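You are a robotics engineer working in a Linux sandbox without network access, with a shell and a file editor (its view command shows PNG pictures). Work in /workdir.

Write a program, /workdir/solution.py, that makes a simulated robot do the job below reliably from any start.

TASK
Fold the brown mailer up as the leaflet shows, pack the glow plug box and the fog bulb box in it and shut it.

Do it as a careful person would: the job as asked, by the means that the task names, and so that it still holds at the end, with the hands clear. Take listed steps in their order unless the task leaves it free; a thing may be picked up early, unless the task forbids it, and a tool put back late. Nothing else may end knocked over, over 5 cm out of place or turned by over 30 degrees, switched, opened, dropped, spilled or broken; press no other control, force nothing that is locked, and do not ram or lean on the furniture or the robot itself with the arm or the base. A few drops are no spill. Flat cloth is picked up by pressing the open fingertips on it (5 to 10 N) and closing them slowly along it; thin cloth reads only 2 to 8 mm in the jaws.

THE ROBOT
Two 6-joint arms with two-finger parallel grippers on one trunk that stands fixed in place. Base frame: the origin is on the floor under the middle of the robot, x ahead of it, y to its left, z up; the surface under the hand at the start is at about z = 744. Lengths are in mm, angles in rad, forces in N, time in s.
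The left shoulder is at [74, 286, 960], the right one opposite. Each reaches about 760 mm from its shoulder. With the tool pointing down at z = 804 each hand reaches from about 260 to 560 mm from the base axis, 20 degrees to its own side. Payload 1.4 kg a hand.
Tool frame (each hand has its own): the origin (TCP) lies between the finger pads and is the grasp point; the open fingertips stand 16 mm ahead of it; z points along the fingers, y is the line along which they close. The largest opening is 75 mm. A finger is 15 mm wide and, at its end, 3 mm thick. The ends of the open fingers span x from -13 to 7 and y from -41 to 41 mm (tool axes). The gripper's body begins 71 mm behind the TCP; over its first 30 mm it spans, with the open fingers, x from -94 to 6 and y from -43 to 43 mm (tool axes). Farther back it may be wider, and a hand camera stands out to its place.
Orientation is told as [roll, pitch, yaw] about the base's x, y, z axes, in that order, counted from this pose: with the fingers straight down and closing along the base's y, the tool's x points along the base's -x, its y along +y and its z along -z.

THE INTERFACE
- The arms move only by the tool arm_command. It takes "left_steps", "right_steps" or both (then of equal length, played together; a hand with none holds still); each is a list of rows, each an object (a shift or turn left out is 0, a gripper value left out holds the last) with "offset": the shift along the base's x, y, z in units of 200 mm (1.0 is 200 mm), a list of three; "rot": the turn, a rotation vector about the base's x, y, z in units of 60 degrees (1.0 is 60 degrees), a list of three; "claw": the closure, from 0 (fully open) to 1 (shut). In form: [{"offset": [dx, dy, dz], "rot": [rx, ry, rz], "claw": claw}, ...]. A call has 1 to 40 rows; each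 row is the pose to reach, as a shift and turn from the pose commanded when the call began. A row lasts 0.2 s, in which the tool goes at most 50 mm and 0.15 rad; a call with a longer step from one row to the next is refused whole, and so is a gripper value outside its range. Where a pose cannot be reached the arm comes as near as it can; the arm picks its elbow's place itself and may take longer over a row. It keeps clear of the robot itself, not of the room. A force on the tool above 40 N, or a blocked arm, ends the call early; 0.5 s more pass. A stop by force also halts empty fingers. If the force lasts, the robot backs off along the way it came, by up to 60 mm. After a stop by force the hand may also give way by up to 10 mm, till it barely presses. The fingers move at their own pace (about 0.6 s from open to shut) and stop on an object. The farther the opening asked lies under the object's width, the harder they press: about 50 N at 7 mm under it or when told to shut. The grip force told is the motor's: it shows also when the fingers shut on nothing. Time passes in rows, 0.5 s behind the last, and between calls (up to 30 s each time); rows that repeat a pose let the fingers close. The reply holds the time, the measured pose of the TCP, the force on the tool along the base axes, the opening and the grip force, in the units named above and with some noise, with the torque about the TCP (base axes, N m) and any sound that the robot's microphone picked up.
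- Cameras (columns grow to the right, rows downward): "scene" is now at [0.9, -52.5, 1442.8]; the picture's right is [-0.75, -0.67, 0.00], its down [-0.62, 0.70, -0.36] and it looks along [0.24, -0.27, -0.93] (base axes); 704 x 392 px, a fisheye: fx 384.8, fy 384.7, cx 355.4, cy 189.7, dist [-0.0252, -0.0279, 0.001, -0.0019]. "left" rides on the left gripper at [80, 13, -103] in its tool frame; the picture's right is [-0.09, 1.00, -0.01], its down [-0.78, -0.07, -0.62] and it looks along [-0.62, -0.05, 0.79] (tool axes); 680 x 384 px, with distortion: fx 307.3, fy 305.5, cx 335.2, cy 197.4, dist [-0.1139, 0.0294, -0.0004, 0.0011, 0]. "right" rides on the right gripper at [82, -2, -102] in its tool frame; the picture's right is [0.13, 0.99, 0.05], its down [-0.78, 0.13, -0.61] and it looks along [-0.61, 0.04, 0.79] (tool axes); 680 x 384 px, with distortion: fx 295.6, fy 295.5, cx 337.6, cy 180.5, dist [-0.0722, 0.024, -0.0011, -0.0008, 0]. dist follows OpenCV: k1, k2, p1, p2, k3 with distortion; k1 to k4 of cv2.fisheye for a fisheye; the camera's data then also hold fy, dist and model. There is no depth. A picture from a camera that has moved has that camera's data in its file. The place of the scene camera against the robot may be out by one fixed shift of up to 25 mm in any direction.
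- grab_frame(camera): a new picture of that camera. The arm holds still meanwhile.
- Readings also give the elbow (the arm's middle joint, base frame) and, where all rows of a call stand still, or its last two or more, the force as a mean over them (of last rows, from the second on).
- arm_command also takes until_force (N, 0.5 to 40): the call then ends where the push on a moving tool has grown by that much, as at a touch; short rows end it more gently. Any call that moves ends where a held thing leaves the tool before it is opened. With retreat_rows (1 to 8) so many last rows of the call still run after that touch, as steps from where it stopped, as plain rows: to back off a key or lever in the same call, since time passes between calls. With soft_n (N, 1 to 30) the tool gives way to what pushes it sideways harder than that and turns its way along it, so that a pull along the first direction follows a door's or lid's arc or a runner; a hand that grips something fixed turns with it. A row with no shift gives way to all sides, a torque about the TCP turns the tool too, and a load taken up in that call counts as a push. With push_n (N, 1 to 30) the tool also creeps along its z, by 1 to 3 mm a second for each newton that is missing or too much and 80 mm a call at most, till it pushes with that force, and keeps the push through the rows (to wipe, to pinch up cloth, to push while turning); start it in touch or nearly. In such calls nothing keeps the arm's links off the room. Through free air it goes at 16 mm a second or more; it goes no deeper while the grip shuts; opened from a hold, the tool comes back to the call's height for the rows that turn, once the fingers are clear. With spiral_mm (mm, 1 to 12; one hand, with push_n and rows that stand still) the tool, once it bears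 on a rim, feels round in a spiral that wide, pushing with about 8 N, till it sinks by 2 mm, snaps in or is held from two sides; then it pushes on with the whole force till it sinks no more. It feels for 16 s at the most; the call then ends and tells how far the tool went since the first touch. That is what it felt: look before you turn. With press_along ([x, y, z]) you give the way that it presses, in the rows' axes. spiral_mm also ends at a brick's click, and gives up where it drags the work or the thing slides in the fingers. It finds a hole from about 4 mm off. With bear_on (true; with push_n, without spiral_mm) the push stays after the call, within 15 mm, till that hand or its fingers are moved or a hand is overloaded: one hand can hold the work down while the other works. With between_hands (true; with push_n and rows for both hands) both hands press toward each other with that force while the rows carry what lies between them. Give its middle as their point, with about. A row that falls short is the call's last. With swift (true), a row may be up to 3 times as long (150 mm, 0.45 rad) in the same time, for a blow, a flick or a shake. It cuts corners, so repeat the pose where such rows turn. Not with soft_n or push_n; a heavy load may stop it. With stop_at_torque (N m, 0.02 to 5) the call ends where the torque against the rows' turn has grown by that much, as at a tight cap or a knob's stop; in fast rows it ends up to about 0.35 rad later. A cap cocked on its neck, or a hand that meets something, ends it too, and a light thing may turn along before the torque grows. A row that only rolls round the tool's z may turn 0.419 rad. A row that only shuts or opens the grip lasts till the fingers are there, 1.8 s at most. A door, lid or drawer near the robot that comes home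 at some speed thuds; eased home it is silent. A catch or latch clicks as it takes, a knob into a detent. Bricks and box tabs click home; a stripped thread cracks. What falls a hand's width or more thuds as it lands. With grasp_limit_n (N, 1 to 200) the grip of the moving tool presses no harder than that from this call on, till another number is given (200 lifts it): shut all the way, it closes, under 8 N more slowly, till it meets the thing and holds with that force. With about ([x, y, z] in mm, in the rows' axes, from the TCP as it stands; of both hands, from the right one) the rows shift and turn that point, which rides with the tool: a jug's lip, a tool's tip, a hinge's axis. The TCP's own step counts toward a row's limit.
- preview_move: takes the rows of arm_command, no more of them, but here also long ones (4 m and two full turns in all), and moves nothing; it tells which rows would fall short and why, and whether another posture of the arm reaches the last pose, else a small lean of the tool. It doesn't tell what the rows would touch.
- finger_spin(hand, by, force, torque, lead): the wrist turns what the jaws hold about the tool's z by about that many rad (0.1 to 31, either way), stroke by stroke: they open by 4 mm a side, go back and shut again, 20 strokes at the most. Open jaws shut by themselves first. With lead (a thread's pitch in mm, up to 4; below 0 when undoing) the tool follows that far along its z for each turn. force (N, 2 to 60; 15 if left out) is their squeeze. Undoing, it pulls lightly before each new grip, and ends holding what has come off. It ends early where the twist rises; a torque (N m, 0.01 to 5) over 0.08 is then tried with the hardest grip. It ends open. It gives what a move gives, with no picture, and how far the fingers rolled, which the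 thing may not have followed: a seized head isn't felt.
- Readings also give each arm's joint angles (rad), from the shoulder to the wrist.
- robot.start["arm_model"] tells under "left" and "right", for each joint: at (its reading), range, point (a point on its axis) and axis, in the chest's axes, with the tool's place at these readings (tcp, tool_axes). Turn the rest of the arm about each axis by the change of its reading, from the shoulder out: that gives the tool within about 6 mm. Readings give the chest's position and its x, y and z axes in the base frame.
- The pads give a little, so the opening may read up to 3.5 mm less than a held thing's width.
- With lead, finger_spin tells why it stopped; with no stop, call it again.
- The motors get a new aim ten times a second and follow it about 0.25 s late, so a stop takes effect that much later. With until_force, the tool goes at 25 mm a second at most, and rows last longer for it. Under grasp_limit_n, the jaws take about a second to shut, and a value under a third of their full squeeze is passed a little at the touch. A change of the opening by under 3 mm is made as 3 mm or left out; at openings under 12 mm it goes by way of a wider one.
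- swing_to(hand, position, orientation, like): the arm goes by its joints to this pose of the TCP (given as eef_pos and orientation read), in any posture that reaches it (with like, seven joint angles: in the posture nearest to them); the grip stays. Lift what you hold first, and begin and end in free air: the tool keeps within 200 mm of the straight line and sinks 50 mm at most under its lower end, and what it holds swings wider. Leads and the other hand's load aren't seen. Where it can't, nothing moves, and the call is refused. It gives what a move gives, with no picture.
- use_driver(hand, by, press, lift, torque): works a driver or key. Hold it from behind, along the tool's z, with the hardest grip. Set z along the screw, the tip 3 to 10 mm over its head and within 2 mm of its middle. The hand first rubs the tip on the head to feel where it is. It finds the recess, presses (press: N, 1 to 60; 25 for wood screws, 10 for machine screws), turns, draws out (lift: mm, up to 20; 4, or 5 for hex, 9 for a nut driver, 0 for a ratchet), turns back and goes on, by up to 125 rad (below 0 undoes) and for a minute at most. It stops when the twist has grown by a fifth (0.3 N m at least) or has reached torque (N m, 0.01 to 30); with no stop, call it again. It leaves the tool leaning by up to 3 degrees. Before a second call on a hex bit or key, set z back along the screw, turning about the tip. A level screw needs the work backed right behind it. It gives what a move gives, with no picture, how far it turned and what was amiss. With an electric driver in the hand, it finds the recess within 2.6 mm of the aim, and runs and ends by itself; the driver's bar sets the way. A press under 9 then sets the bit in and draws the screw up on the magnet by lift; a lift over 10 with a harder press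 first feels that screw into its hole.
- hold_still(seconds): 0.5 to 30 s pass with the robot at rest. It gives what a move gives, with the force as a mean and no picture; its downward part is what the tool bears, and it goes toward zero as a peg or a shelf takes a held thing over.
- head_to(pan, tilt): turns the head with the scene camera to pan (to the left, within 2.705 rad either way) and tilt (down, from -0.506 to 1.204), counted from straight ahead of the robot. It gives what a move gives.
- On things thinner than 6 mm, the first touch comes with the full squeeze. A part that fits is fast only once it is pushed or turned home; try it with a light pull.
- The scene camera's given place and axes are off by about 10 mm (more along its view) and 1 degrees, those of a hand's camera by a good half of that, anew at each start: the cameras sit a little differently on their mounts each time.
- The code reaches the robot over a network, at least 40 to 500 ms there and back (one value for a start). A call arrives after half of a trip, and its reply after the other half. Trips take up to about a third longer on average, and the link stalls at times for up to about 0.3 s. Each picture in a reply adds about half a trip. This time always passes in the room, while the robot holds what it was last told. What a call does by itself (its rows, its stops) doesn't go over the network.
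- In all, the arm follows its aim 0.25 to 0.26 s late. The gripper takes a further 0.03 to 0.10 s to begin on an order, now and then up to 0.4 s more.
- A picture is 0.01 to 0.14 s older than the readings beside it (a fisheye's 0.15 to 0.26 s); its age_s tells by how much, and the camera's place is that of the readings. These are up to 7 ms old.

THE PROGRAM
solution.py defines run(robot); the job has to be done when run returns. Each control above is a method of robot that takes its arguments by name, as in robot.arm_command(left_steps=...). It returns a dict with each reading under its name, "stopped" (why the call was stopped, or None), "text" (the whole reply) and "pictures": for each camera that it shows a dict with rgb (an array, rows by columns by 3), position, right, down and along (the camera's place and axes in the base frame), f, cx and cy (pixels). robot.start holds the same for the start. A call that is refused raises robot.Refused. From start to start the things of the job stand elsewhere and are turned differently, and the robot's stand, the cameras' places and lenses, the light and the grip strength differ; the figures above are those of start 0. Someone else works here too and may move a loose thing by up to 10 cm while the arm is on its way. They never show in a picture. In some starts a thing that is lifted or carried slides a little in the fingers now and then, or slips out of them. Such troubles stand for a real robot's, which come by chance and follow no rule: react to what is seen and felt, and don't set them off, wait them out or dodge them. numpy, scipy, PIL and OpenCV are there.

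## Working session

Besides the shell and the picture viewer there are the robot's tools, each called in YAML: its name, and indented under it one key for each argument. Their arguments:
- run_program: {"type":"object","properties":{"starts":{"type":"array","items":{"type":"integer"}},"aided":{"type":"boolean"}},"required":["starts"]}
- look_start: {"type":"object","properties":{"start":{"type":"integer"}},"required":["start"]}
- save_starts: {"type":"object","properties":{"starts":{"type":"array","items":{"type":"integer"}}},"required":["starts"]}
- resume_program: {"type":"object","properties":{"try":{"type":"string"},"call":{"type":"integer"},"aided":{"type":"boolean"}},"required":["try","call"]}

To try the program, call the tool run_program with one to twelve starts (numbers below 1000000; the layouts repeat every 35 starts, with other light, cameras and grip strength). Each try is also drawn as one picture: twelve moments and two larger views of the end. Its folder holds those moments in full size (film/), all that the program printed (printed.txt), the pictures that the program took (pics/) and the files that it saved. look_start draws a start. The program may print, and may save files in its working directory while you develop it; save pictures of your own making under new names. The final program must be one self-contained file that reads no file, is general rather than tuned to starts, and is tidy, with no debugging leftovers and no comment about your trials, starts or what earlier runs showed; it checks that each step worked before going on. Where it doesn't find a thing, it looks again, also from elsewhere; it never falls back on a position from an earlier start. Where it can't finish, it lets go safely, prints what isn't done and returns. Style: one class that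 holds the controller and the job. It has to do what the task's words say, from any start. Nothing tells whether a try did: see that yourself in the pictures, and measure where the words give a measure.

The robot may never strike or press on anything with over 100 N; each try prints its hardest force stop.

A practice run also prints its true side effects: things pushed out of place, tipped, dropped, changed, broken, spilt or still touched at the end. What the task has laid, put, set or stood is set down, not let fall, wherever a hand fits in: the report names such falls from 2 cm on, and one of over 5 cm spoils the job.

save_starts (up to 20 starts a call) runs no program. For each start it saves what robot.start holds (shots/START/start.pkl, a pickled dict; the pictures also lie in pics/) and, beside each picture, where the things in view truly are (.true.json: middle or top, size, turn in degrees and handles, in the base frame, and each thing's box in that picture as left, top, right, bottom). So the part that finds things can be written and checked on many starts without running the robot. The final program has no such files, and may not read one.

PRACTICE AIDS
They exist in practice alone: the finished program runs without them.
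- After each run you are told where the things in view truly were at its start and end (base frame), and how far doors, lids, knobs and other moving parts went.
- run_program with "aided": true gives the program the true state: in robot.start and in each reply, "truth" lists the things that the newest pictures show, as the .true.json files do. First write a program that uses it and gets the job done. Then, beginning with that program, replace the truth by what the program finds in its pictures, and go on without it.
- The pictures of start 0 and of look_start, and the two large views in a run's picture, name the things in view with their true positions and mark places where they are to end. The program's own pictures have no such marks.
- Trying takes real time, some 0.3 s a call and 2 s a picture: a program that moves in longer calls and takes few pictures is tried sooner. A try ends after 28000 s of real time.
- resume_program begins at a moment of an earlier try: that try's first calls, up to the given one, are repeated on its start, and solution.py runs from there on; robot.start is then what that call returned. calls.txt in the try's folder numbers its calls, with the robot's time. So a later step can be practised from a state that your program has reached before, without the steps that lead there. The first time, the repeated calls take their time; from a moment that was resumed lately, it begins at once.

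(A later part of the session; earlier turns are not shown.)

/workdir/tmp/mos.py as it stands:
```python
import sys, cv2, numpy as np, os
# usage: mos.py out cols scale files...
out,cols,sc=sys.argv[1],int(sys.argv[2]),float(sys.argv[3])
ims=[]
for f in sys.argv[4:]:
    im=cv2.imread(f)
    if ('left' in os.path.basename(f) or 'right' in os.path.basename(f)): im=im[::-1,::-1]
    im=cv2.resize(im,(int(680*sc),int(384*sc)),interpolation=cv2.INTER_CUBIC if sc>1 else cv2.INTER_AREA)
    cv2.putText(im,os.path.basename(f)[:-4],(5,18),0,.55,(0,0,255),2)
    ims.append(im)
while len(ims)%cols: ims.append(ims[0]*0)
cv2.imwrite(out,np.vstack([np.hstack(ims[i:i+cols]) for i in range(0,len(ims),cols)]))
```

```bash
cd /workdir && cat src/e_fold.py src/g_lid.py
```

```text
    # ------------------------------------------------------------------------ ways to handle card
    def hold_down(self, hand, spot, axes, force=24., over=110):
        """Presses shut fingers on a spot of the mailer."""
        self.move({hand: [self.sided(hand, (*spot, z), axes) for z in (over, 25)]})
        self.move({hand: [self.sided(hand, (*spot, CARD), axes, force=(0, 0, -push)) for push in (0, 3, force)]}, pace=10)

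    def withdraw(self, *hands, over=110):
        """Takes the load off hands, lifts them and brings them to their sides of the mailer."""
        eased = {hand: self.where(hand) for hand in hands}
        self.move({hand: [eased[hand], pose((0, 0, max(over - eased[hand][2, 3], 1))) @ eased[hand],
                          self.in_room((330, 290 * SIDE[hand], self.mailer[2, 3] + 150), aim(0, 10, 0))]
                   for hand in hands}, pace=35)

    def lift_edge(self, hand, way, pushes, pitches, opening):
        """Sets the outer fingertip on the table beside an edge, and takes the edge along a way by friction."""
        def at(place, force=None, pitch=pitches[0]):
            return self.sided(hand, place, pitched(aim(0, 6, -90), pitch), opening, 1, force)

        beside = way[0] + (0, 8, 0)
        self.move({hand: [at(beside + (0, 0, z)) for z in (80, 15)]})
        self.move({hand: [at(beside), at(beside, (0, 0, -4))]}, pace=8, rest=1)
        self.move({hand: [at(way[0], (0, -7, -4)), at(way[0], (0, -5, -3))]}, pace=8)
        self.move({hand: list(map(at, way, pushes, pitches))[1:]}, pace=8)

    # ------------------------------------------------------------------------ front and back wall
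    def raise_front(self):
        """The wall's crease is too stiff to lift it by its edge, so an ear serves as a handle."""
        hand, ear = 'right', 'right front ear'
        self.hold_down('left', (-22, 60), aim(-105, 20, -110))
        angles = np.arange(0, 61, 10)
        way = [on_panel('front ear', (-80, 148.2, 0), 0, angle) for angle in angles]
        self.lift_edge(hand, way, -4.5 * np.c_[0 * angles, cos(angles), sin(angles)], 0 * angles, 60)
        self.folds[ear] = 25

        def under(angle, depth, push):
            place = on_panel('front ear', (-84, 148.2, 0), 0, angle) - (0, 0, depth)
            return self.sided(hand, place, aim(0, 15, -90), min(60, 105 - angle), 1, (0, -push * cos(angle), 0))

        self.move({hand: [self.sided(hand, place, aim(0, 10, -90), 60, 1) for place in ((-80, 135, 52), (-84, 156, 30), (-84, 156, 6))]
                   + [under(angle, max(15, angle - 58), 2) for angle in (22, 35, 50, 65, 80)]}, pace=10)
        self.folds[ear] = 75
        for start, end, rest in ((0, 50, 22), (21, 71, 36), (35, 85, 45)):
            self.grip_ear(start, 37)
            self.move({hand: [self.by_ear(angle, pull=2) for angle in np.linspace(start, end, 9)]}, pace=10)
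            self.folds['front'] = end
            self.move({hand: [self.by_ear(angle) for angle in np.linspace(end, rest, 5)]}, pace=10)
            self.folds['front'] = rest

    def grip_ear(self, angle, pitch):
        self.move({'right': [(self.goal('right'), 24)]})
        self.grip_pitch = angle + pitch
        self.move({'right': [self.by_ear(angle, 24)] * 2 + [self.by_ear(angle)]}, pace=15, rest=1)
        self.folds['right front ear'] = 90

    def by_ear(self, angle, opening=0., pull=0.):
        """The right hand's station at the front ear, with the front wall at an angle to the table."""
        return self.sided('right', on_panel('front', (-80, 96, 17), angle), aim(0, self.grip_pitch - angle, 0), opening,
                          force=(pull * sin(angle), 0, pull * cos(angle)))

    def under_flap(self, angle, bend=0., push=0., off=(0, 0, 0)):
        """The left hand's station with its lower finger under the side of the tuck flap."""
        axes = aim(0, 62, -90)
        place = on_panel('flap', (236, 83, -8 * sin(angle + bend)), angle, bend) + 22 * axes[:, 2] + off
        return self.sided('left', place, axes, OPEN, 1, push * np.array([-sin(angle), 0, cos(angle)]))

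    def raise_back(self):
        """Rocks the blank up by its ear to get a finger under the tuck flap, then lifts lid and back wall."""
        self.grip_ear(44, 4)
        self.withdraw('left')
        self.move({'left': [self.under_flap(6, off=(0, 34, z)) for z in (70, 0)]}, pace=30)
        self.move({'right': [self.by_ear(angle) for angle in (30, 20, 12)]}, pace=10)
        self.move({'left': [self.under_flap(6)]}, pace=15)
        self.move({'right': [self.by_ear(angle) for angle in (20, 30)] + [self.by_ear(30, 24)]}, pace=10)
        self.move({'right': [(pose(by) @ self.goal('right'), 60) for by in ((0, -14, 0), (-10, -14, 55))]}, pace=20)
        self.folds['right front ear'] = 51
        self.hold_down('right', (-12, 25), aim(-85, 24, -25), 20)
        self.move({'left': [self.under_flap(angle, min(12, angle - 5), 1.5) for angle in range(10, 81, 5)]}, pace=16)
        self.folds.update(back=80, lid=13)
        self.move({'left': [self.under_flap(*both) for both in ((70, 8), (60, 5), (50, 2), (40, 0), (32, 0))]
                   + [self.under_flap(32, off=(0, 70, 0))]}, pace=12)
        self.folds.update(back=42, lid=0)
        self.withdraw('left', over=150)
        self.withdraw('right')

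    def by_wall(self, hand, angle, opening=0., up=0., depth=27.):
        """A hand's station astride the front wall, on its own side of the mailer."""
        steep = max(angle, 56)
        axes = pitched(aim(-90, 22, -90), (90 - steep) * (1 - up / 110))
        place = on_panel('front', (-56.5 - depth, 60, CARD / 2), angle) - (0, 0, 4)
        place += (53 - depth) / 2 * sin(steep - angle) * np.array([-sin(steep), 0, -cos(steep)])
        place[2] = max(place[2] - opening / 2 * cos(steep), 7)
        return self.sided(hand, place + (-min(up, 45) * cos(steep), 0, up), axes, opening)

    def grip_front(self, hand, angle):
        """Takes hold of the front wall and sets it to an angle."""
        now = self.folds['front']
        self.move({hand: [self.by_wall(hand, now, 46, up) for up in (110, 45)]})
        self.folds['front'] = max(now, 56)
        self.move({hand: [self.by_wall(hand, now, opening) for opening in (46, 30, 17, 17)]
                   + [self.by_wall(hand, self.folds['front'])]}, pace=14, rest=1)
        self.turn_front(hand, angle)

    def turn_front(self, hand, angle):
        self.move({hand: [self.by_wall(hand, step) for step in np.linspace(self.folds['front'], angle, 4)]}, pace=10)
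        self.folds['front'] = angle

    def release_front(self, hand, angle=56):
        self.turn_front(hand, angle)
        self.move({hand: [self.by_wall(hand, angle - 12, 40, up) for up in (0, 0, 45, 70)]}, pace=16)
        self.withdraw(hand)

    def behind_flap(self, hand, angle, bend=0., push=0., out=0.):
        """A hand's station with its shut fingers lying behind the side of the tuck flap."""
        axes = aim(0, 66, -90)
        thick = np.interp(angle + bend, (0, 90, 150), (8, 8, 5))
        place = on_panel('flap', (236, 83 + out, -thick), angle, bend) + 22 * axes[:, 2]
        return self.sided(hand, place + (0, 0, np.interp(angle, (80, 120), (0, 8))), axes,
                          force=push * np.array([-sin(angle), 0, cos(angle)]))

    def set_back(self):
        """Bends the back wall far over, so that it springs back to about upright."""
        self.hold_down('right', (-5, 146), aim(0, 32, -75))
        start = self.folds['back'] - 12
        self.move({'left': [self.behind_flap('left', start, out=out) for out in (90, 0)]}, pace=30)
        for _ in range(5):
            self.move({'left': [self.behind_flap('left', angle, min(14, (angle - start) / 3), 1.5)
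                                for angle in np.linspace(start, 142, 14)]}, pace=20)
            self.folds.update(back=139, lid=14)
            self.move({'left': [self.behind_flap('left', angle, (angle - 70) / 5) for angle in np.linspace(135, 68, 9)]}, pace=12)
            self.folds.update(back=80, lid=0)
            start = 68
        self.shift('left', (0, 90, 0), pace=25)
        self.withdraw(*SIDE)

    def nudge_back(self, hand):
        start = self.folds['back'] - 10
        self.move({hand: [self.behind_flap(hand, start, out=out) for out in (90, 0)]}, pace=30)
        self.move({hand: [self.behind_flap(hand, angle) for angle in (70, 80, 90, 96, 90, 85, 80, 75, 70)]}, pace=8)
        self.move({hand: [self.behind_flap(hand, 70, out=90)]})

    # ---------------------------------------------------------------------------- ears and sides
    def fold_ear(self, hand, wall):
        """Bends an ear far over with shut fingers, so that it springs back to about square."""
        def behind(angle, push=0., up=0., gap=0.):
            point = (72, 134, -7) if wall == 'back' else (-75, 134, -7 - gap)
            place, ahead = (on_panel(wall + ' ear', point, self.folds[wall], angle + more) for more in (0, 1))
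            yaw = np.interp(angle, (0, 120), (0, 48))
            axes = aim(yaw, 48, yaw - 90) if wall == 'back' else pitched(aim(0, 20, -90), min(.75 * yaw, 26))
            return self.sided(hand, place - up * axes[:, 2], axes, force=push * (ahead - place) / norm(ahead - place))

        ear = f'{hand} {wall} ear'
        start = self.folds.get(ear, 0) - 20
        self.move({hand: [behind(start, up=up, gap=20) for up in (110, 50)]})
        self.move({hand: [behind(start, gap=20)] + [behind(angle, 1.5) for angle in np.linspace(start + 10, 156, 14)]}, pace=10)
        self.folds[ear] = 156
        self.move({hand: [behind(angle) for angle in np.linspace(150, 62, 12)]}, pace=10)
        self.folds[ear] = 82
        self.move({hand: [behind(62, up=80)]})

    def rock_mailer(self, hand, angle):
        """Lifts the side of the mailer that is away from the hand that holds it."""
        edge = (0, 98 * SIDE[hand], 0)
        self.move({hand: [pose(edge, turn([-SIDE[hand] * np.radians(angle), 0, 0]), edge) @ self.goal(hand)]}, pace=10)

    def by_side(self, hand, y, z, lean, opening=0., push=(0, 0)):
        """A hand's station with its inner fingertip in the plane across the side wall."""
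        axes = pitched(aim(0, lean, -90), np.interp(lean, (25, 50), (26, 0)))
        return self.sided(hand, (-6, y, z), axes, opening, -1, (0, *push))

    def raise_side(self, hand):
        self.move({hand: [self.by_side(hand, 235, z, 52) for z in (70, 20)]})
        self.rock_mailer(OTHER[hand], 9)
        self.move({hand: [self.by_side(hand, y, 8, 52) for y in (228, 188)]}, pace=12)
        self.rock_mailer(OTHER[hand], -9)
        self.move({hand: [self.by_side(hand, *on_panel('outer', (0, 186, -4), angle)[1:], np.interp(angle, (30, 90), (52, 25)),
                                       push=(-sin(angle), cos(angle))) for angle in range(10, 91, 10)]}, pace=14)
        self.folds[hand + ' outer'] = 90

    def roll_side(self, hand):
        """Rolls the inner half of a side wall over the ears, and tells whether its tabs clicked into the floor.

        The jaws squeeze the two halves together down at the tabs, then lean, which drives the inner half down."""
        way = []
        for angle in range(20, 141, 15):
            y, z = 94 - 35 * sin(angle) + 5 * cos(angle), 57 + 35 * cos(angle) + 4 * sin(angle)
            lean = np.interp(angle, (0, 60, 110, 140), (25, 18, 15, 8))
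            outer = np.interp(angle, (0, 50, 100, 130), (100, 110, 110, 101))
            way.append(self.by_side(hand, min(y, 63), z, lean, (outer - min(y, 63)) / cos(lean), (0, -2 * sin(angle))))
        self.move({hand: way}, pace=8)
        self.clicks = 0
        for lean in (-13, -17, -20):
            self.move({hand: [self.by_side(hand, y, 7, 0, 101 - y) for y in (63, 63, 63, 70, 77, 84)]
                       + [self.by_side(hand, 95, 7, 0)]}, pace=8, rest=1)
            self.move({hand: [self.by_side(hand, 95, 7, step, push=(0, -9)) for step in (0, lean, lean, 0)]}, pace=6)
            if self.clicks > 1:
                break
        self.folds.update({hand + ' top': 90, hand + ' inner': 90})
        return self.clicks > 1

    def by_ears(self, hand, place, opening=0., push=0.):
        """A hand's station astride the gap between the two ears on its side."""
        axes = aim(0, 36, 0)
        return self.sided(hand, place + TIP_AHEAD * axes[:, 2], axes, opening, force=(0, 0, -push))

    def pinch_ears(self, hand):
        """Draws both ears of a side down, which sets front and back wall upright, and keeps hold of them."""
        self.move({hand: [self.by_side(hand, 200, 130, 25)] + [self.by_ears(hand, (1, 97, z), 40) for z in (105, 65)]})
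        self.move({hand: [self.by_ears(hand, (1, 99, 21), 40)] * 2 + [self.by_ears(hand, (1, 95, 21))]},
                  pace=14, rest=5, grasp_limit_n=12)
        self.move({hand: [self.by_ears(hand, (-1, 95, 13), push=18)]}, pace=6, rest=2)
        self.move({hand: [self.by_ears(hand, (-1, 95, 13), push=6)]}, rest=2, grasp_limit_n=200)

    # ---------------------------------------------------------------------------------------- lid
    def by_lid(self, hand, point, tilt, opening=0., finger=0, force=(0, 0, 0), swing=(0, 0, 0)):
        """A hand's station astride the lid's plane, with point and force told as on the flat blank."""
        lid = panel_poses(self.folds)['lid']
        place = carry(lid, np.add(point, (0, 0, CARD / 2))) - (0, 0, 8 * sin(tilt))
        axes = lid[:3, :3] @ turn(np.radians(swing)) @ pitched(aim(-90, tilt, -90), -90)
        return self.sided(hand, place, axes, opening, finger, lid[:3, :3] @ force)

    def grip_lid(self, hand):
        self.move({hand: [self.by_lid(hand, (190, 165, 0), 52, 50), self.by_lid(hand, LID_GRIP, 72, 50)]})
        self.move({hand: [self.by_lid(hand, LID_GRIP, 72, opening) for opening in (50, 35, 20, 0, 0)]})

    def turn_lid(self, hands, spot, *angles):
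        """Takes the lid through angles with the hands that hold it, and bears the mailer down on the table."""
        ways, press = {hand: [] for hand in hands}, 15 / len(hands)
        for angle in angles:
            self.folds['lid'] = angle
            for hand in hands:
                ways[hand].append(self.by_lid(hand, spot, 70, force=(-press * cos(angle), 0, press * sin(angle))))
        self.move(ways, pace=12, grasp_limit_n=200)

    def over_crease(self, hand, panel, angle, radius, push=0., gap=0.):
        """A hand's station with its near finger on a wing or the flap, and its far finger behind the lid."""
        off, swing = gap + np.interp(angle, (0, 90, 180), (5, 4, 1.5)), np.interp(angle, (70, 140), (1, 0))
        out, inward = radius * cos(angle) + off * sin(angle), radius * sin(angle) - off * cos(angle)
        opening = max(0, inward + np.interp(angle, (110, 150, 180), (16, 6, -2)))
        along, across = -push * sin(max(angle - 20, 0)) * (angle < 150), push * max(cos(angle - 10), 0)
        if panel == 'flap':
            return self.by_lid(hand, (220 + out, 0, inward), 38, opening, -1, (along, 0, across), (0, 18 * swing, 0))
        return self.by_lid(hand, (WING_GRIP[0], 86.7 + out, inward), 68, opening, -1, (0, along, across), (-7 * swing, 0, 0))

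    def crease(self, hand, panel):
        """Folds a wing or the flap flat onto the lid, and tells whether both are in the jaws."""
        push = 7 if panel == 'flap' else 4
        self.move({hand: [self.over_crease(hand, panel, 0, radius, gap=15) for radius in (65, 34)]})
        self.move({hand: [self.over_crease(hand, panel, angle, np.interp(angle, (50, 90), (34, 29)), push)
                          for angle in range(0, 181, 10)]}, pace=10, rest=3, grasp_limit_n=15)
        return self.reading[hand + '_gripper_width'] > 4.5

    def ease(self, hands, panel):
        """Lets wings or the flap spring back slowly, and leaves."""
        self.move({hand: [self.over_crease(hand, panel, angle, 25) for angle in range(160, 59, -10)]
                   + [self.over_crease(hand, panel, 60, 25, gap=40)] for hand in hands}, pace=10)
        self.move({hand: [self.by_lid(hand, (265 if panel == 'flap' else 180, 165, -5), 48)] for hand in hands})

    def on_lid(self, rise, push=0., off=0.):
        """The right hand's station with shut fingers on the outside of the lid, which rises at an angle from the level."""
        place = on_panel('lid', (174, -6, -off - 6 * sin(rise)), 90, 90 - rise)
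        return self.station('right', place, aim(0, 36, 90), force=(-push * sin(rise), 0, -push * cos(rise)))

    def before_front(self, x, z, push=0.):
        """The left hand's station with shut fingers pointing at the mailer's front."""
        return self.station('left', (x, 4, z), pitched(aim(-90, 34, -90), 38), force=(push, 0, 0))

    def shut_lid(self):
        self.move({'left': [pose((0, y, z)) @ self.before_front(-85, 60)[0] for y, z in ((150, 60), (0, 0))],
                   'right': [pose((0, y, 0)) @ self.on_lid(75, off=25)[0] for y in (-150, 0)]})
        self.move({'left': [self.before_front(-72, 38), self.before_front(-62, 38)]}, pace=10)
        self.move({'left': [self.before_front(-62, 38, push) for push in (0, 1, 2, 2, 2, 1)],
                   'right': [self.on_lid(rise, push) for rise, push in ((72, 0), (64, 2), (55, 3), (45, 4), (36, 4), (28, 4))]}, pace=8)
        self.folds.update(lid=62)
        self.move({'left': [self.before_front(-78, 50), self.before_front(-75, 64), self.before_front(-50, 64, 2)]}, pace=8)
        self.move({'right': [self.on_lid(rise, 4) for rise in (22, 14)]}, pace=6)
        self.move({'left': [self.before_front(-85, 85)]}, pace=15)
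        self.move({'right': [self.on_lid(rise, push) for rise, push in ((8, 4), (0, 4), (0, 10))]}, pace=6)
```

```bash
cd /workdir && cat dev/harness.py dev/build.py dev/dry.py tmp/show.sh tmp/e.py; ls runs | tail -30; ls shots/0 shots/0/pics; cat shots/0/pics/*scene.true.json | head -80
```

```text
# ======================= development harness =======================
import pickle, base64, zlib, copy, traceback, time
np.set_printoptions(precision=1,suppress=True,linewidth=220)
SHORT={'front wall':'F','back wall':'B','lid':'L','tuck flap':'T'}
class Spy:
    def __init__(s,robot):
        s.r=robot; s.start=robot.start; s.Refused=robot.Refused; s.n=N0; s.f=open('log.txt','w'); s.T={}; s.rec=[]; s.states={}; s.job=None; s.fresh=[]; s.take(robot.start)
    def log(s,*a): print(*a,file=s.f,flush=True)
    def take(s,r):
        s.fresh=[]
        for t in r.get('truth',[]) or []:
            k=t['name'].replace('brown mailer','').strip() or 'M'; s.T[k]=t; s.fresh.append(k)
    def ang(s):
        o=''
        if 'M' in s.fresh:
            m=s.T['M']; d=carry(inv(s.job.mailer),m['centre'])-[0,0,1.5]; o='M(%.0f %.0f %.0f|%.0f/%d) '%(*d,(m['yaw']+90-yaw_of(s.job.mailer)+90)%180-90,m['tilt'])
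        return o+' '.join(SHORT.get(k,''.join(w[0] for w in k.split()))+'=%.0f'%s.T[k]['now'] for k in sorted(s.fresh) if abs(s.T[k].get('now',0))>1.5 and (SHOW is None or any(w in k for w in SHOW)))
    def save(s):
        if s.job is not None: s.states[s.n]=pickle.dumps({k:v for k,v in s.job.__dict__.items() if k not in('robot','reading')})
    def __getattr__(s,name):
        fn=getattr(s.r,name)
        def call(**kw):
            s.save(); r=fn(**kw); s.n+=1; s.take(r); j=s.job
            s.rec.append(dict({k:v for k,v in r.items() if k!='pictures'},n=s.n,call=name,cam=kw.get('camera')))
            if name=='arm_command':
                j.reading=r; o=[]
                for h in SIDE:
                    if h+'_steps' in kw:
                        st=kw[h+'_steps'][-1]; a=j.ordered[h]; R=turn(np.array(st['rot'])*np.radians(60))@a[:3,:3]
                        g=inv(j.mailer)@j.corrected(h,pose(a[:3,3]-16*a[:3,2]+200*np.array(st['offset']),R,(0,0,-16)),j.arm_error[h])
                        o.append('%s(%.0f %.0f %.0f) e(%.1f %.1f %.1f) F(%.0f %.0f %.0f) w%.0f'%(h[0],*g[:3,3],*(j.where(h)-g)[:3,3],*r[h+'_wrist_force'],r[h+'_gripper_width']))
                ex=[l[:150] for l in r['text'].split('\n') if not l.startswith(('left_','right_','chest','head','time_s','left joints','right joints','taken','stops so far'))]
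                s.log(s.n,*o,s.ang(),*(['!!']+ex if ex else []))
            return r
        return call
def run(robot):
    spy=Spy(robot)
    if STATE:
        j=Dev.__new__(Dev); j.__dict__.update(pickle.loads(zlib.decompress(base64.b85decode(STATE)))); j.robot=spy; j.reading=robot.start
    else: j=Dev(spy)
    spy.job=j
    global log; log=spy.log
    try: j.main()
    except Exception: spy.log(traceback.format_exc()[-900:])
    finally:
        spy.save(); spy.log('t=',j.reading.get('time_s')); pickle.dump((spy.rec,spy.states),open('rec.pkl','wb'))
SHOW=None
def true_mailer(s):
    T=s.robot.T; piv={'front wall':-56.5,'back wall':56.5,'left outer wall':98j,'right outer wall':-98j}
    a=[complex(*T['M']['centre'][:2])]; b=[0]; th=[]
    for k in piv:
        if k in s.robot.fresh: a.append(complex(*T[k]['pivot'][:2])); b.append(piv[k]); th.append(complex(*T[k]['axis'][:2])*1j/piv[k]*abs(piv[k]))
    a=np.array(a);b=np.array(b); t=np.angle(((a-a.mean())*np.conj(b-b.mean())).sum()/1e4+np.mean(th)); c=a.mean()-b.mean()*np.exp(1j*t)
    return flat_pose(c.real,c.imag,0,np.degrees(t))
def sync(s):
    if not hasattr(s,'t2w'): s.t2w=s.mailer@inv(true_mailer(s))
    s.mailer=s.t2w@true_mailer(s)
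def pics(s,*c):
    for k in c: s.picture({'s':'scene','l':'left','r':'right'}[k])
MailerJob.sync=sync; MailerJob.pics=pics

LONG={k:{'front':'front wall','back':'back wall','flap':'tuck flap'}.get(k,k.replace('outer','outer wall').replace('inner','inner wall').replace('top','wall top').replace('wing','lid wing')) for k in PANELS}
def true_look(s,*a,**k):
    s.picture('scene'); s.sync()
    for k,v in LONG.items():
        if v in s.robot.fresh: s.folds[k]=s.robot.T[v]['now']
    return True
if not hasattr(MailerJob,'look'): MailerJob.look=true_look
MailerJob.clicks=0
# build.py exp.py [try call]  -> solution.py with harness
import sys,glob,pickle,zlib,base64
src=''.join(open(f).read() for f in sorted(glob.glob('/workdir/src/[a-y]_*.py')))
st,n0='',0
if len(sys.argv)>2:
    n0=int(sys.argv[3]); st=base64.b85encode(zlib.compress(pickle.load(open(f'/workdir/runs/{sys.argv[2]}/rec.pkl','rb'))[1][n0])).decode()
open('/workdir/solution.py','w').write(src+open('/workdir/dev/harness.py').read()+f'STATE={st!r}\nN0={n0}\n'+open(sys.argv[1]).read())
import py_compile; py_compile.compile('/workdir/solution.py',doraise=True)
# offline check: python3 dev/dry.py X yaw "folds-dict" "stmt; stmt"
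import sys,glob; sys.path[:0]=['/workdir/dev']
exec(''.join(open(f).read() for f in sorted(glob.glob('/workdir/src/[a-y]_*.py'))))
from scipy.spatial import cKDTree
import traceback
def box(x,y,z,st=7): return np.stack(np.meshgrid(*[np.linspace(a,b,max(2,int(abs(b-a)/st)+1)) for a,b in(x,y,z)]),-1).reshape(-1,3)
def cyl(c,r,z): return np.array([[c[0]+r*cos(a),c[1]+r*sin(a),k] for a in range(0,360,20) for k in np.arange(z[0],z[1],7)])
def parts(w,C={}):
    w=int(w/4)*4
    if w not in C:
        f=[]
        for z in np.arange(0,88,5):
            x0=np.interp(z,[0,20,40,60,75,82],[-10,-18,-32,-52,-75,-94]); t=np.interp(z,[0,20,40,60,80],[2.5,9,18,27,37])
            for sg in(1,-1): f.append(box((x0,7),(sg*w/2,sg*(w/2+t)),(-z,-z)))
        f=np.vstack(f)
        C[w]=dict(finger=f[f[:,2]<-44],body=box((-94,6),(-43,43),(-87,-117)),wrist=cyl((-44,0),30,(-215,-117)),cam=np.vstack([box((68,100),(-22,22),(-112,-145)),box((0,70),(-8,8),(-130,-150))]))
    return C[w]
J5=box((-25,90),(-30,30),(-28,100),10)
def world(h,T,w):
    d={k:carry(T,v) for k,v in parts(w).items()}; q=joints_for(h,T)[0]; W=T[:3,3]-T[:3,:3]@WRIST_TO_TIP
    d['j5']=carry(pose(W,turn([0,0,q[0]])@turn([0,q[1]+q[2]+q[3]-np.pi,0])),J5); return d
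PP={}
for k,(_,_,_,o) in PANELS.items():
    g=box((o[:,0].min(),o[:,0].max()),(o[:,1].min(),o[:,1].max()),(1.5,1.5),5)[::2]; PP[k]=g[[cv2.pointPolygonTest(o.astype('f'),tuple(p[:2]),False)>=0 for p in g]]
class Dry(MailerJob):
    def __init__(s,X,yaw,folds):
        s.mailer=flat_pose(X,0,748,yaw); s.folds=dict(folds); s.arm_error={h:np.zeros(18) for h in SIDE}; s.opening={h:OPEN for h in SIDE}
        s.ordered={h:pose((230,400*g,960),aim(30*g)) for h,g in SIDE.items()}; s.calls=[]
    def read_pose(s,h): return s.ordered[h]
    def station(s,h,p,a,o=0.,f=0,force=None): return MailerJob.station(s,h,p,a,o,f,force if FF else None)
    def look(s,*a,**k): return True
    pics=look
    def play(s,rows,options):
        fr=[f for f in traceback.extract_stack() if f.name not in('play','move','<genexpr>','shift')][-1]
        n=len(next(iter(rows.values()))); full={h:rows.get(h,[(s.ordered[h],s.opening[h])]*n) for h in SIDE}
        s.calls.append((fr.name,list(rows),full,dict(s.folds),s.mailer))
        for h,p in rows.items(): s.ordered[h],s.opening[h]=p[-1]
        s.clicks=2; s.reading={'text':'click','stopped':None,**{h+'_gripper_width':max(s.opening[h],2.) for h in SIDE}}
        return True
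    def report(s):
        for i,(name,hands,rows,f0,M) in enumerate(s.calls):
            f1=s.calls[i+1][3] if i+1<len(s.calls) else s.folds; n=len(rows['left']); bad={}
            def note(key,v,lim,k):
                if v<lim and v<bad.get(key,(99,))[0]: bad[key]=(v,k)
            for k in sorted({*range(0,n,2),n-1}):
                for h in hands: note(h[0]+' room',100*joints_for(h,rows[h][k][0])[1],5,k)
                if FF: continue
                W={h:world(h,*rows[h][k]) for h in SIDE}; u=(k+1)/n
                P=panel_poses({p:(1-u)*f0.get(p,0)+u*f1.get(p,0) for p in PANELS}); names=[p for p in PP for _ in PP[p]]
                tree=cKDTree(np.vstack([carry(M@P[p],PP[p]) for p in PP]))
                note('hands',cKDTree(np.vstack(list(W['left'].values()))).query(np.vstack(list(W['right'].values())),distance_upper_bound=40)[0].min(),28,k)
                for h in SIDE:
                    for part,pts in W[h].items():
                        d,j=tree.query(pts,distance_upper_bound=15)
                        if d.min()<15 and (part,names[j[d.argmin()]])!=('finger','front'): note(f'{h[0]}.{part}~{names[j[d.argmin()]]}',d.min(),10,k)
                        note(f'{h[0]}.{part}~beam',norm(np.maximum(0,np.maximum(pts-[156,360,920],[-100,-360,860]-pts)),axis=1).min(),30,k)
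                        note(f'{h[0]}.{part}~table',pts[:,2].min()-748,12,k)
            if bad: print('FF'*FF,i,name,'; '.join(f'{k} {v:.0f}@{r}/{n}' for k,(v,r) in bad.items()))
if __name__=='__main__':
  for X in map(float,sys.argv[1].split(',')):
    print('X',X)
    for FF in (0,1):
        s=Dry(X,float(sys.argv[2]),eval(sys.argv[3])); exec(sys.argv[4]); s.report()
# show.sh npics [cols scale]
cd /workdir; D=$(ls -dt runs/* | head -1); echo $D; cut -c1-230 $D/log.txt; [ "${1:-0}" -gt 0 ] && python3 tmp/mos.py tmp/a.png ${2:-2} ${3:-1} $(ls $D/pics/*.png | tail -n $1); tail -3 $D/printed.txt
SHOW=['flap','lid','back wall','front wall']
class Dev(MailerJob):
    def main(s):
        s.turn_lid(SIDE,WING_GRIP,3,20,35,50,35,22); s.ease(SIDE,'wing'); s.look()
        s.shut_lid(); s.pics('l','r','s')
        s.move({'right':[s.on_lid(0,off=o) for o in (0,20,60)]},pace=8); s.pics('l')
035_start10
036_start10
037_start10
038_start10
039_start10
040_start10
041_start10
042_start10
043_start10
044_start10
045_start10
046_start10
047_start10
048_start10
049_start10
050_start10
051_start10
052_start10
053_start10
054_start10
055_start10
056_start10
057_start10
058_start10
059_start10
060_start10
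061_start10
062_start10
063_start10
064_start10
shots/0:
pics
start.pkl

shots/0/pics:
000_left.json
000_left.png
000_left.true.json
000_right.json
000_right.png
000_right.true.json
000_scene.json
000_scene.png
000_scene.true.json
{"time_s": 0.0, "things": [{"name": "brown mailer", "centre": [440.0, -80.0, 746.0], "size": [196.0, 113.0, 3.0], "yaw": -43.0, "tilt": 0, "foot_top_z": [744.0, 747.0], "box": [176, 131, 231, 223]}, {"name": "glow plug box", "centre": [275.0, -486.0, 757.0], "size": [93.0, 42.0, 25.0], "yaw": -98.0, "tilt": 0, "foot_top_z": [744.0, 769.0], "box": [367, 70, 401, 111]}, {"name": "brown mailer inside", "top": [443.0, -77.0, 747.0], "size": [152.0, 86.0], "yaw": -43.0}, {"name": "fog bulb box", "centre": [416.0, 191.0, 758.0], "size": [78.0, 40.0, 28.0], "yaw": 78.0, "tilt": 0, "foot_top_z": [744.0, 772.0], "box": [104, 251, 143, 293]}, {"name": "brown mailer left inner wall", "centre": [307.0, 46.0, 746.0], "handles": [[293.0, 59.0, 746.0]], "moves": "turns", "axis": [0.69, 0.73, 0.0], "pivot": [326.0, 28.0, 746.0], "now": 0.0, "shut_open": [90.0, 0.0], "box": [174, 244, 226, 278]}, {"name": "brown mailer left wall top", "centre": [328.0, 26.0, 746.0], "moves": "turns", "axis": [0.69, 0.73, 0.0], "pivot": [330.0, 24.0, 746.0], "now": 0.0, "shut_open": [90.0, 0.0], "box": [175, 241, 225, 252]}, {"name": "brown mailer left outer wall", "centre": [350.0, 5.0, 746.0], "moves": "turns", "axis": [0.69, 0.73, 0.0], "pivot": [369.0, -13.0, 746.0], "now": -0.0, "shut_open": [90.0, 0.0], "box": [173, 216, 228, 250]}, {"name": "brown mailer left front ear", "centre": [297.0, -58.0, 746.0], "handles": [[286.0, -41.0, 746.0]], "moves": "turns", "axis": [0.69, 0.73, 0.0], "pivot": [314.0, -76.0, 746.0], "now": -0.0, "shut_open": [90.0, 0.0], "box": [227, 213, 251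, 243]}, {"name": "brown mailer left back ear", "centre": [410.0, 61.0, 746.0], "handles": [[392.0, 72.0, 746.0]], "moves": "turns", "axis": [0.69, 0.73, 0.0], "pivot": [429.0, 46.0, 746.0], "now": 0.0, "shut_open": [90.0, 0.0], "box": [154, 219, 175, 246]}, {"name": "brown mailer front wall", "centre": [384.0, -141.0, 746.0], "moves": "turns", "axis": [-0.73, 0.69, 0.0], "pivot": [402.0, -121.0, 746.0], "now": 0.0, "shut_open": [90.0, 0.0], "box": [225, 128, 253, 216]}, {"name": "brown mailer right front ear", "centre": [471.0, -222.0, 746.0], "handles": [[488.0, -233.0, 746.0]], "moves": "turns", "axis": [-0.69, -0.73, 0.0], "pivot": [452.0, -206.0, 746.0], "now": -0.0, "shut_open": [90.0, 0.0], "box": [231, 109, 253, 132]}, {"name": "brown mailer left lid wing", "centre": [477.0, 113.0, 746.0], "handles": [[473.0, 134.0, 746.0]], "moves": "turns", "axis": [0.69, 0.73, 0.0], "pivot": [489.0, 98.0, 746.0], "now": 0.0, "shut_open": [90.0, 0.0], "box": [132, 217, 154, 240]}, {"name": "brown mailer back wall", "centre": [498.0, -20.0, 746.0], "moves": "turns", "axis": [0.73, -0.69, 0.0], "pivot": [479.0, -39.0, 746.0], "now": -0.0, "shut_open": [90.0, 0.0], "box": [154, 138, 183, 223]}, {"name": "brown mailer right outer wall", "centre": [531.0, -166.0, 746.0], "moves": "turns", "axis": [-0.69, -0.73, 0.0], "pivot": [512.0, -148.0, 746.0], "now": -0.0, "shut_open": [90.0, 0.0], "box": [183, 110, 232, 136]}, {"name": "brown mailer right wall top", "centre": [553.0, -187.0, 746.0], "moves": "turns", "axis": [-0.69, -0.73, 0.0], "pivot": [550.0, -184.0, 746.0], "now": 0.0, "shut_open": [90.0, 0.0], "box": [187, 109, 230, 116]}, {"name": "brown mailer lid", "centre": [553.0, 39.0, 746.0], "moves": "turns", "axis": [0.73, -0.69, 0.0], "pivot": [516.0, -1.0, 746.0], "now": -0.0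, "shut_open": [90.0, 0.0], "box": [121, 143, 162, 218]}]}
```

```bash
cd /workdir && ls runs/057_start10 runs/057_start10/pics runs/064_start10/pics; cat tmp/mos.py tmp/bx.py; python3 tmp/mos.py tmp/a.png 3 0.7 shots/{1,3,5,8,12,17,21,26,32}/pics/000_scene.png
```

```text
runs/057_start10:
calls.txt
film
film.png
log.txt
pics
printed.txt
rec.pkl
solution.py

runs/057_start10/pics:
296_scene.json
296_scene.png
299_scene.json
299_scene.png
305_scene.json
305_scene.png
311_scene.json
311_scene.png
312_left.json
312_left.png
313_right.json
313_right.png

runs/064_start10/pics:
342_scene.json
342_scene.png
350_left.json
350_left.png
351_right.json
351_right.png
352_scene.json
352_scene.png
354_left.json
354_left.png
import sys, cv2, numpy as np, os
# usage: mos.py out cols scale files...
out,cols,sc=sys.argv[1],int(sys.argv[2]),float(sys.argv[3])
ims=[]
for f in sys.argv[4:]:
    im=cv2.imread(f)
    if ('left' in os.path.basename(f) or 'right' in os.path.basename(f)): im=im[::-1,::-1]
    im=cv2.resize(im,(int(680*sc),int(384*sc)),interpolation=cv2.INTER_CUBIC if sc>1 else cv2.INTER_AREA)
    cv2.putText(im,os.path.basename(f)[:-4],(5,18),0,.55,(0,0,255),2)
    ims.append(im)
while len(ims)%cols: ims.append(ims[0]*0)
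cv2.imwrite(out,np.vstack([np.hstack(ims[i:i+cols]) for i in range(0,len(ims),cols)]))
import json,glob,cv2,numpy as np,pickle
rows=[];tiles=[]
for n in range(35):
    st=pickle.load(open(f'/workdir/shots/{n}/start.pkl','rb'))
    for c,p in st['pictures'].items():
        f=glob.glob(f'/workdir/shots/{n}/pics/*{c}.true.json')[0]; t=json.load(open(f)); t=t if isinstance(t,list) else t.get('things',t)
        hsv=cv2.cvtColor(p['rgb'],cv2.COLOR_RGB2HSV_FULL).astype(float); hsv[...,0]*=360/256
        for x in t:
            if 'box' in x and (x['name'].endswith('box') or x['name']=='brown mailer'):
                l,tp,r,b=np.maximum(x['box'],0); q=hsv[tp:b,l:r].reshape(-1,3)
                if len(q)<100: continue
                q=q[q[:,2]>50]; q=q[q[:,1]>=np.percentile(q[:,1],80)] if len(q) else q
                if len(q)<10: continue
                rows.append((x['name'][:3],c[0]=='s',*np.median(q,0)))
                if x['name'].endswith('box') and len(tiles)<60:
                    s=max(r-l,b-tp)+16; tiles.append(cv2.resize(cv2.getRectSubPix(p['rgb'],(int(s),int(s)),(float(l+r)/2,float(tp+b)/2)),(110,110)))
for k in ('fog','glo','bro'):
    for sc in (0,1):
        a=np.array([r[2:] for r in rows if r[0]==k and r[1]==sc]); print(k,sc,len(a),np.percentile(a,[0,10,50,90,100],axis=0).T.astype(int).tolist())
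cv2.imwrite('/workdir/tmp/a.png',np.vstack([np.hstack(tiles[i:i+12]) for i in range(0,60,12)])[...,::-1])
```

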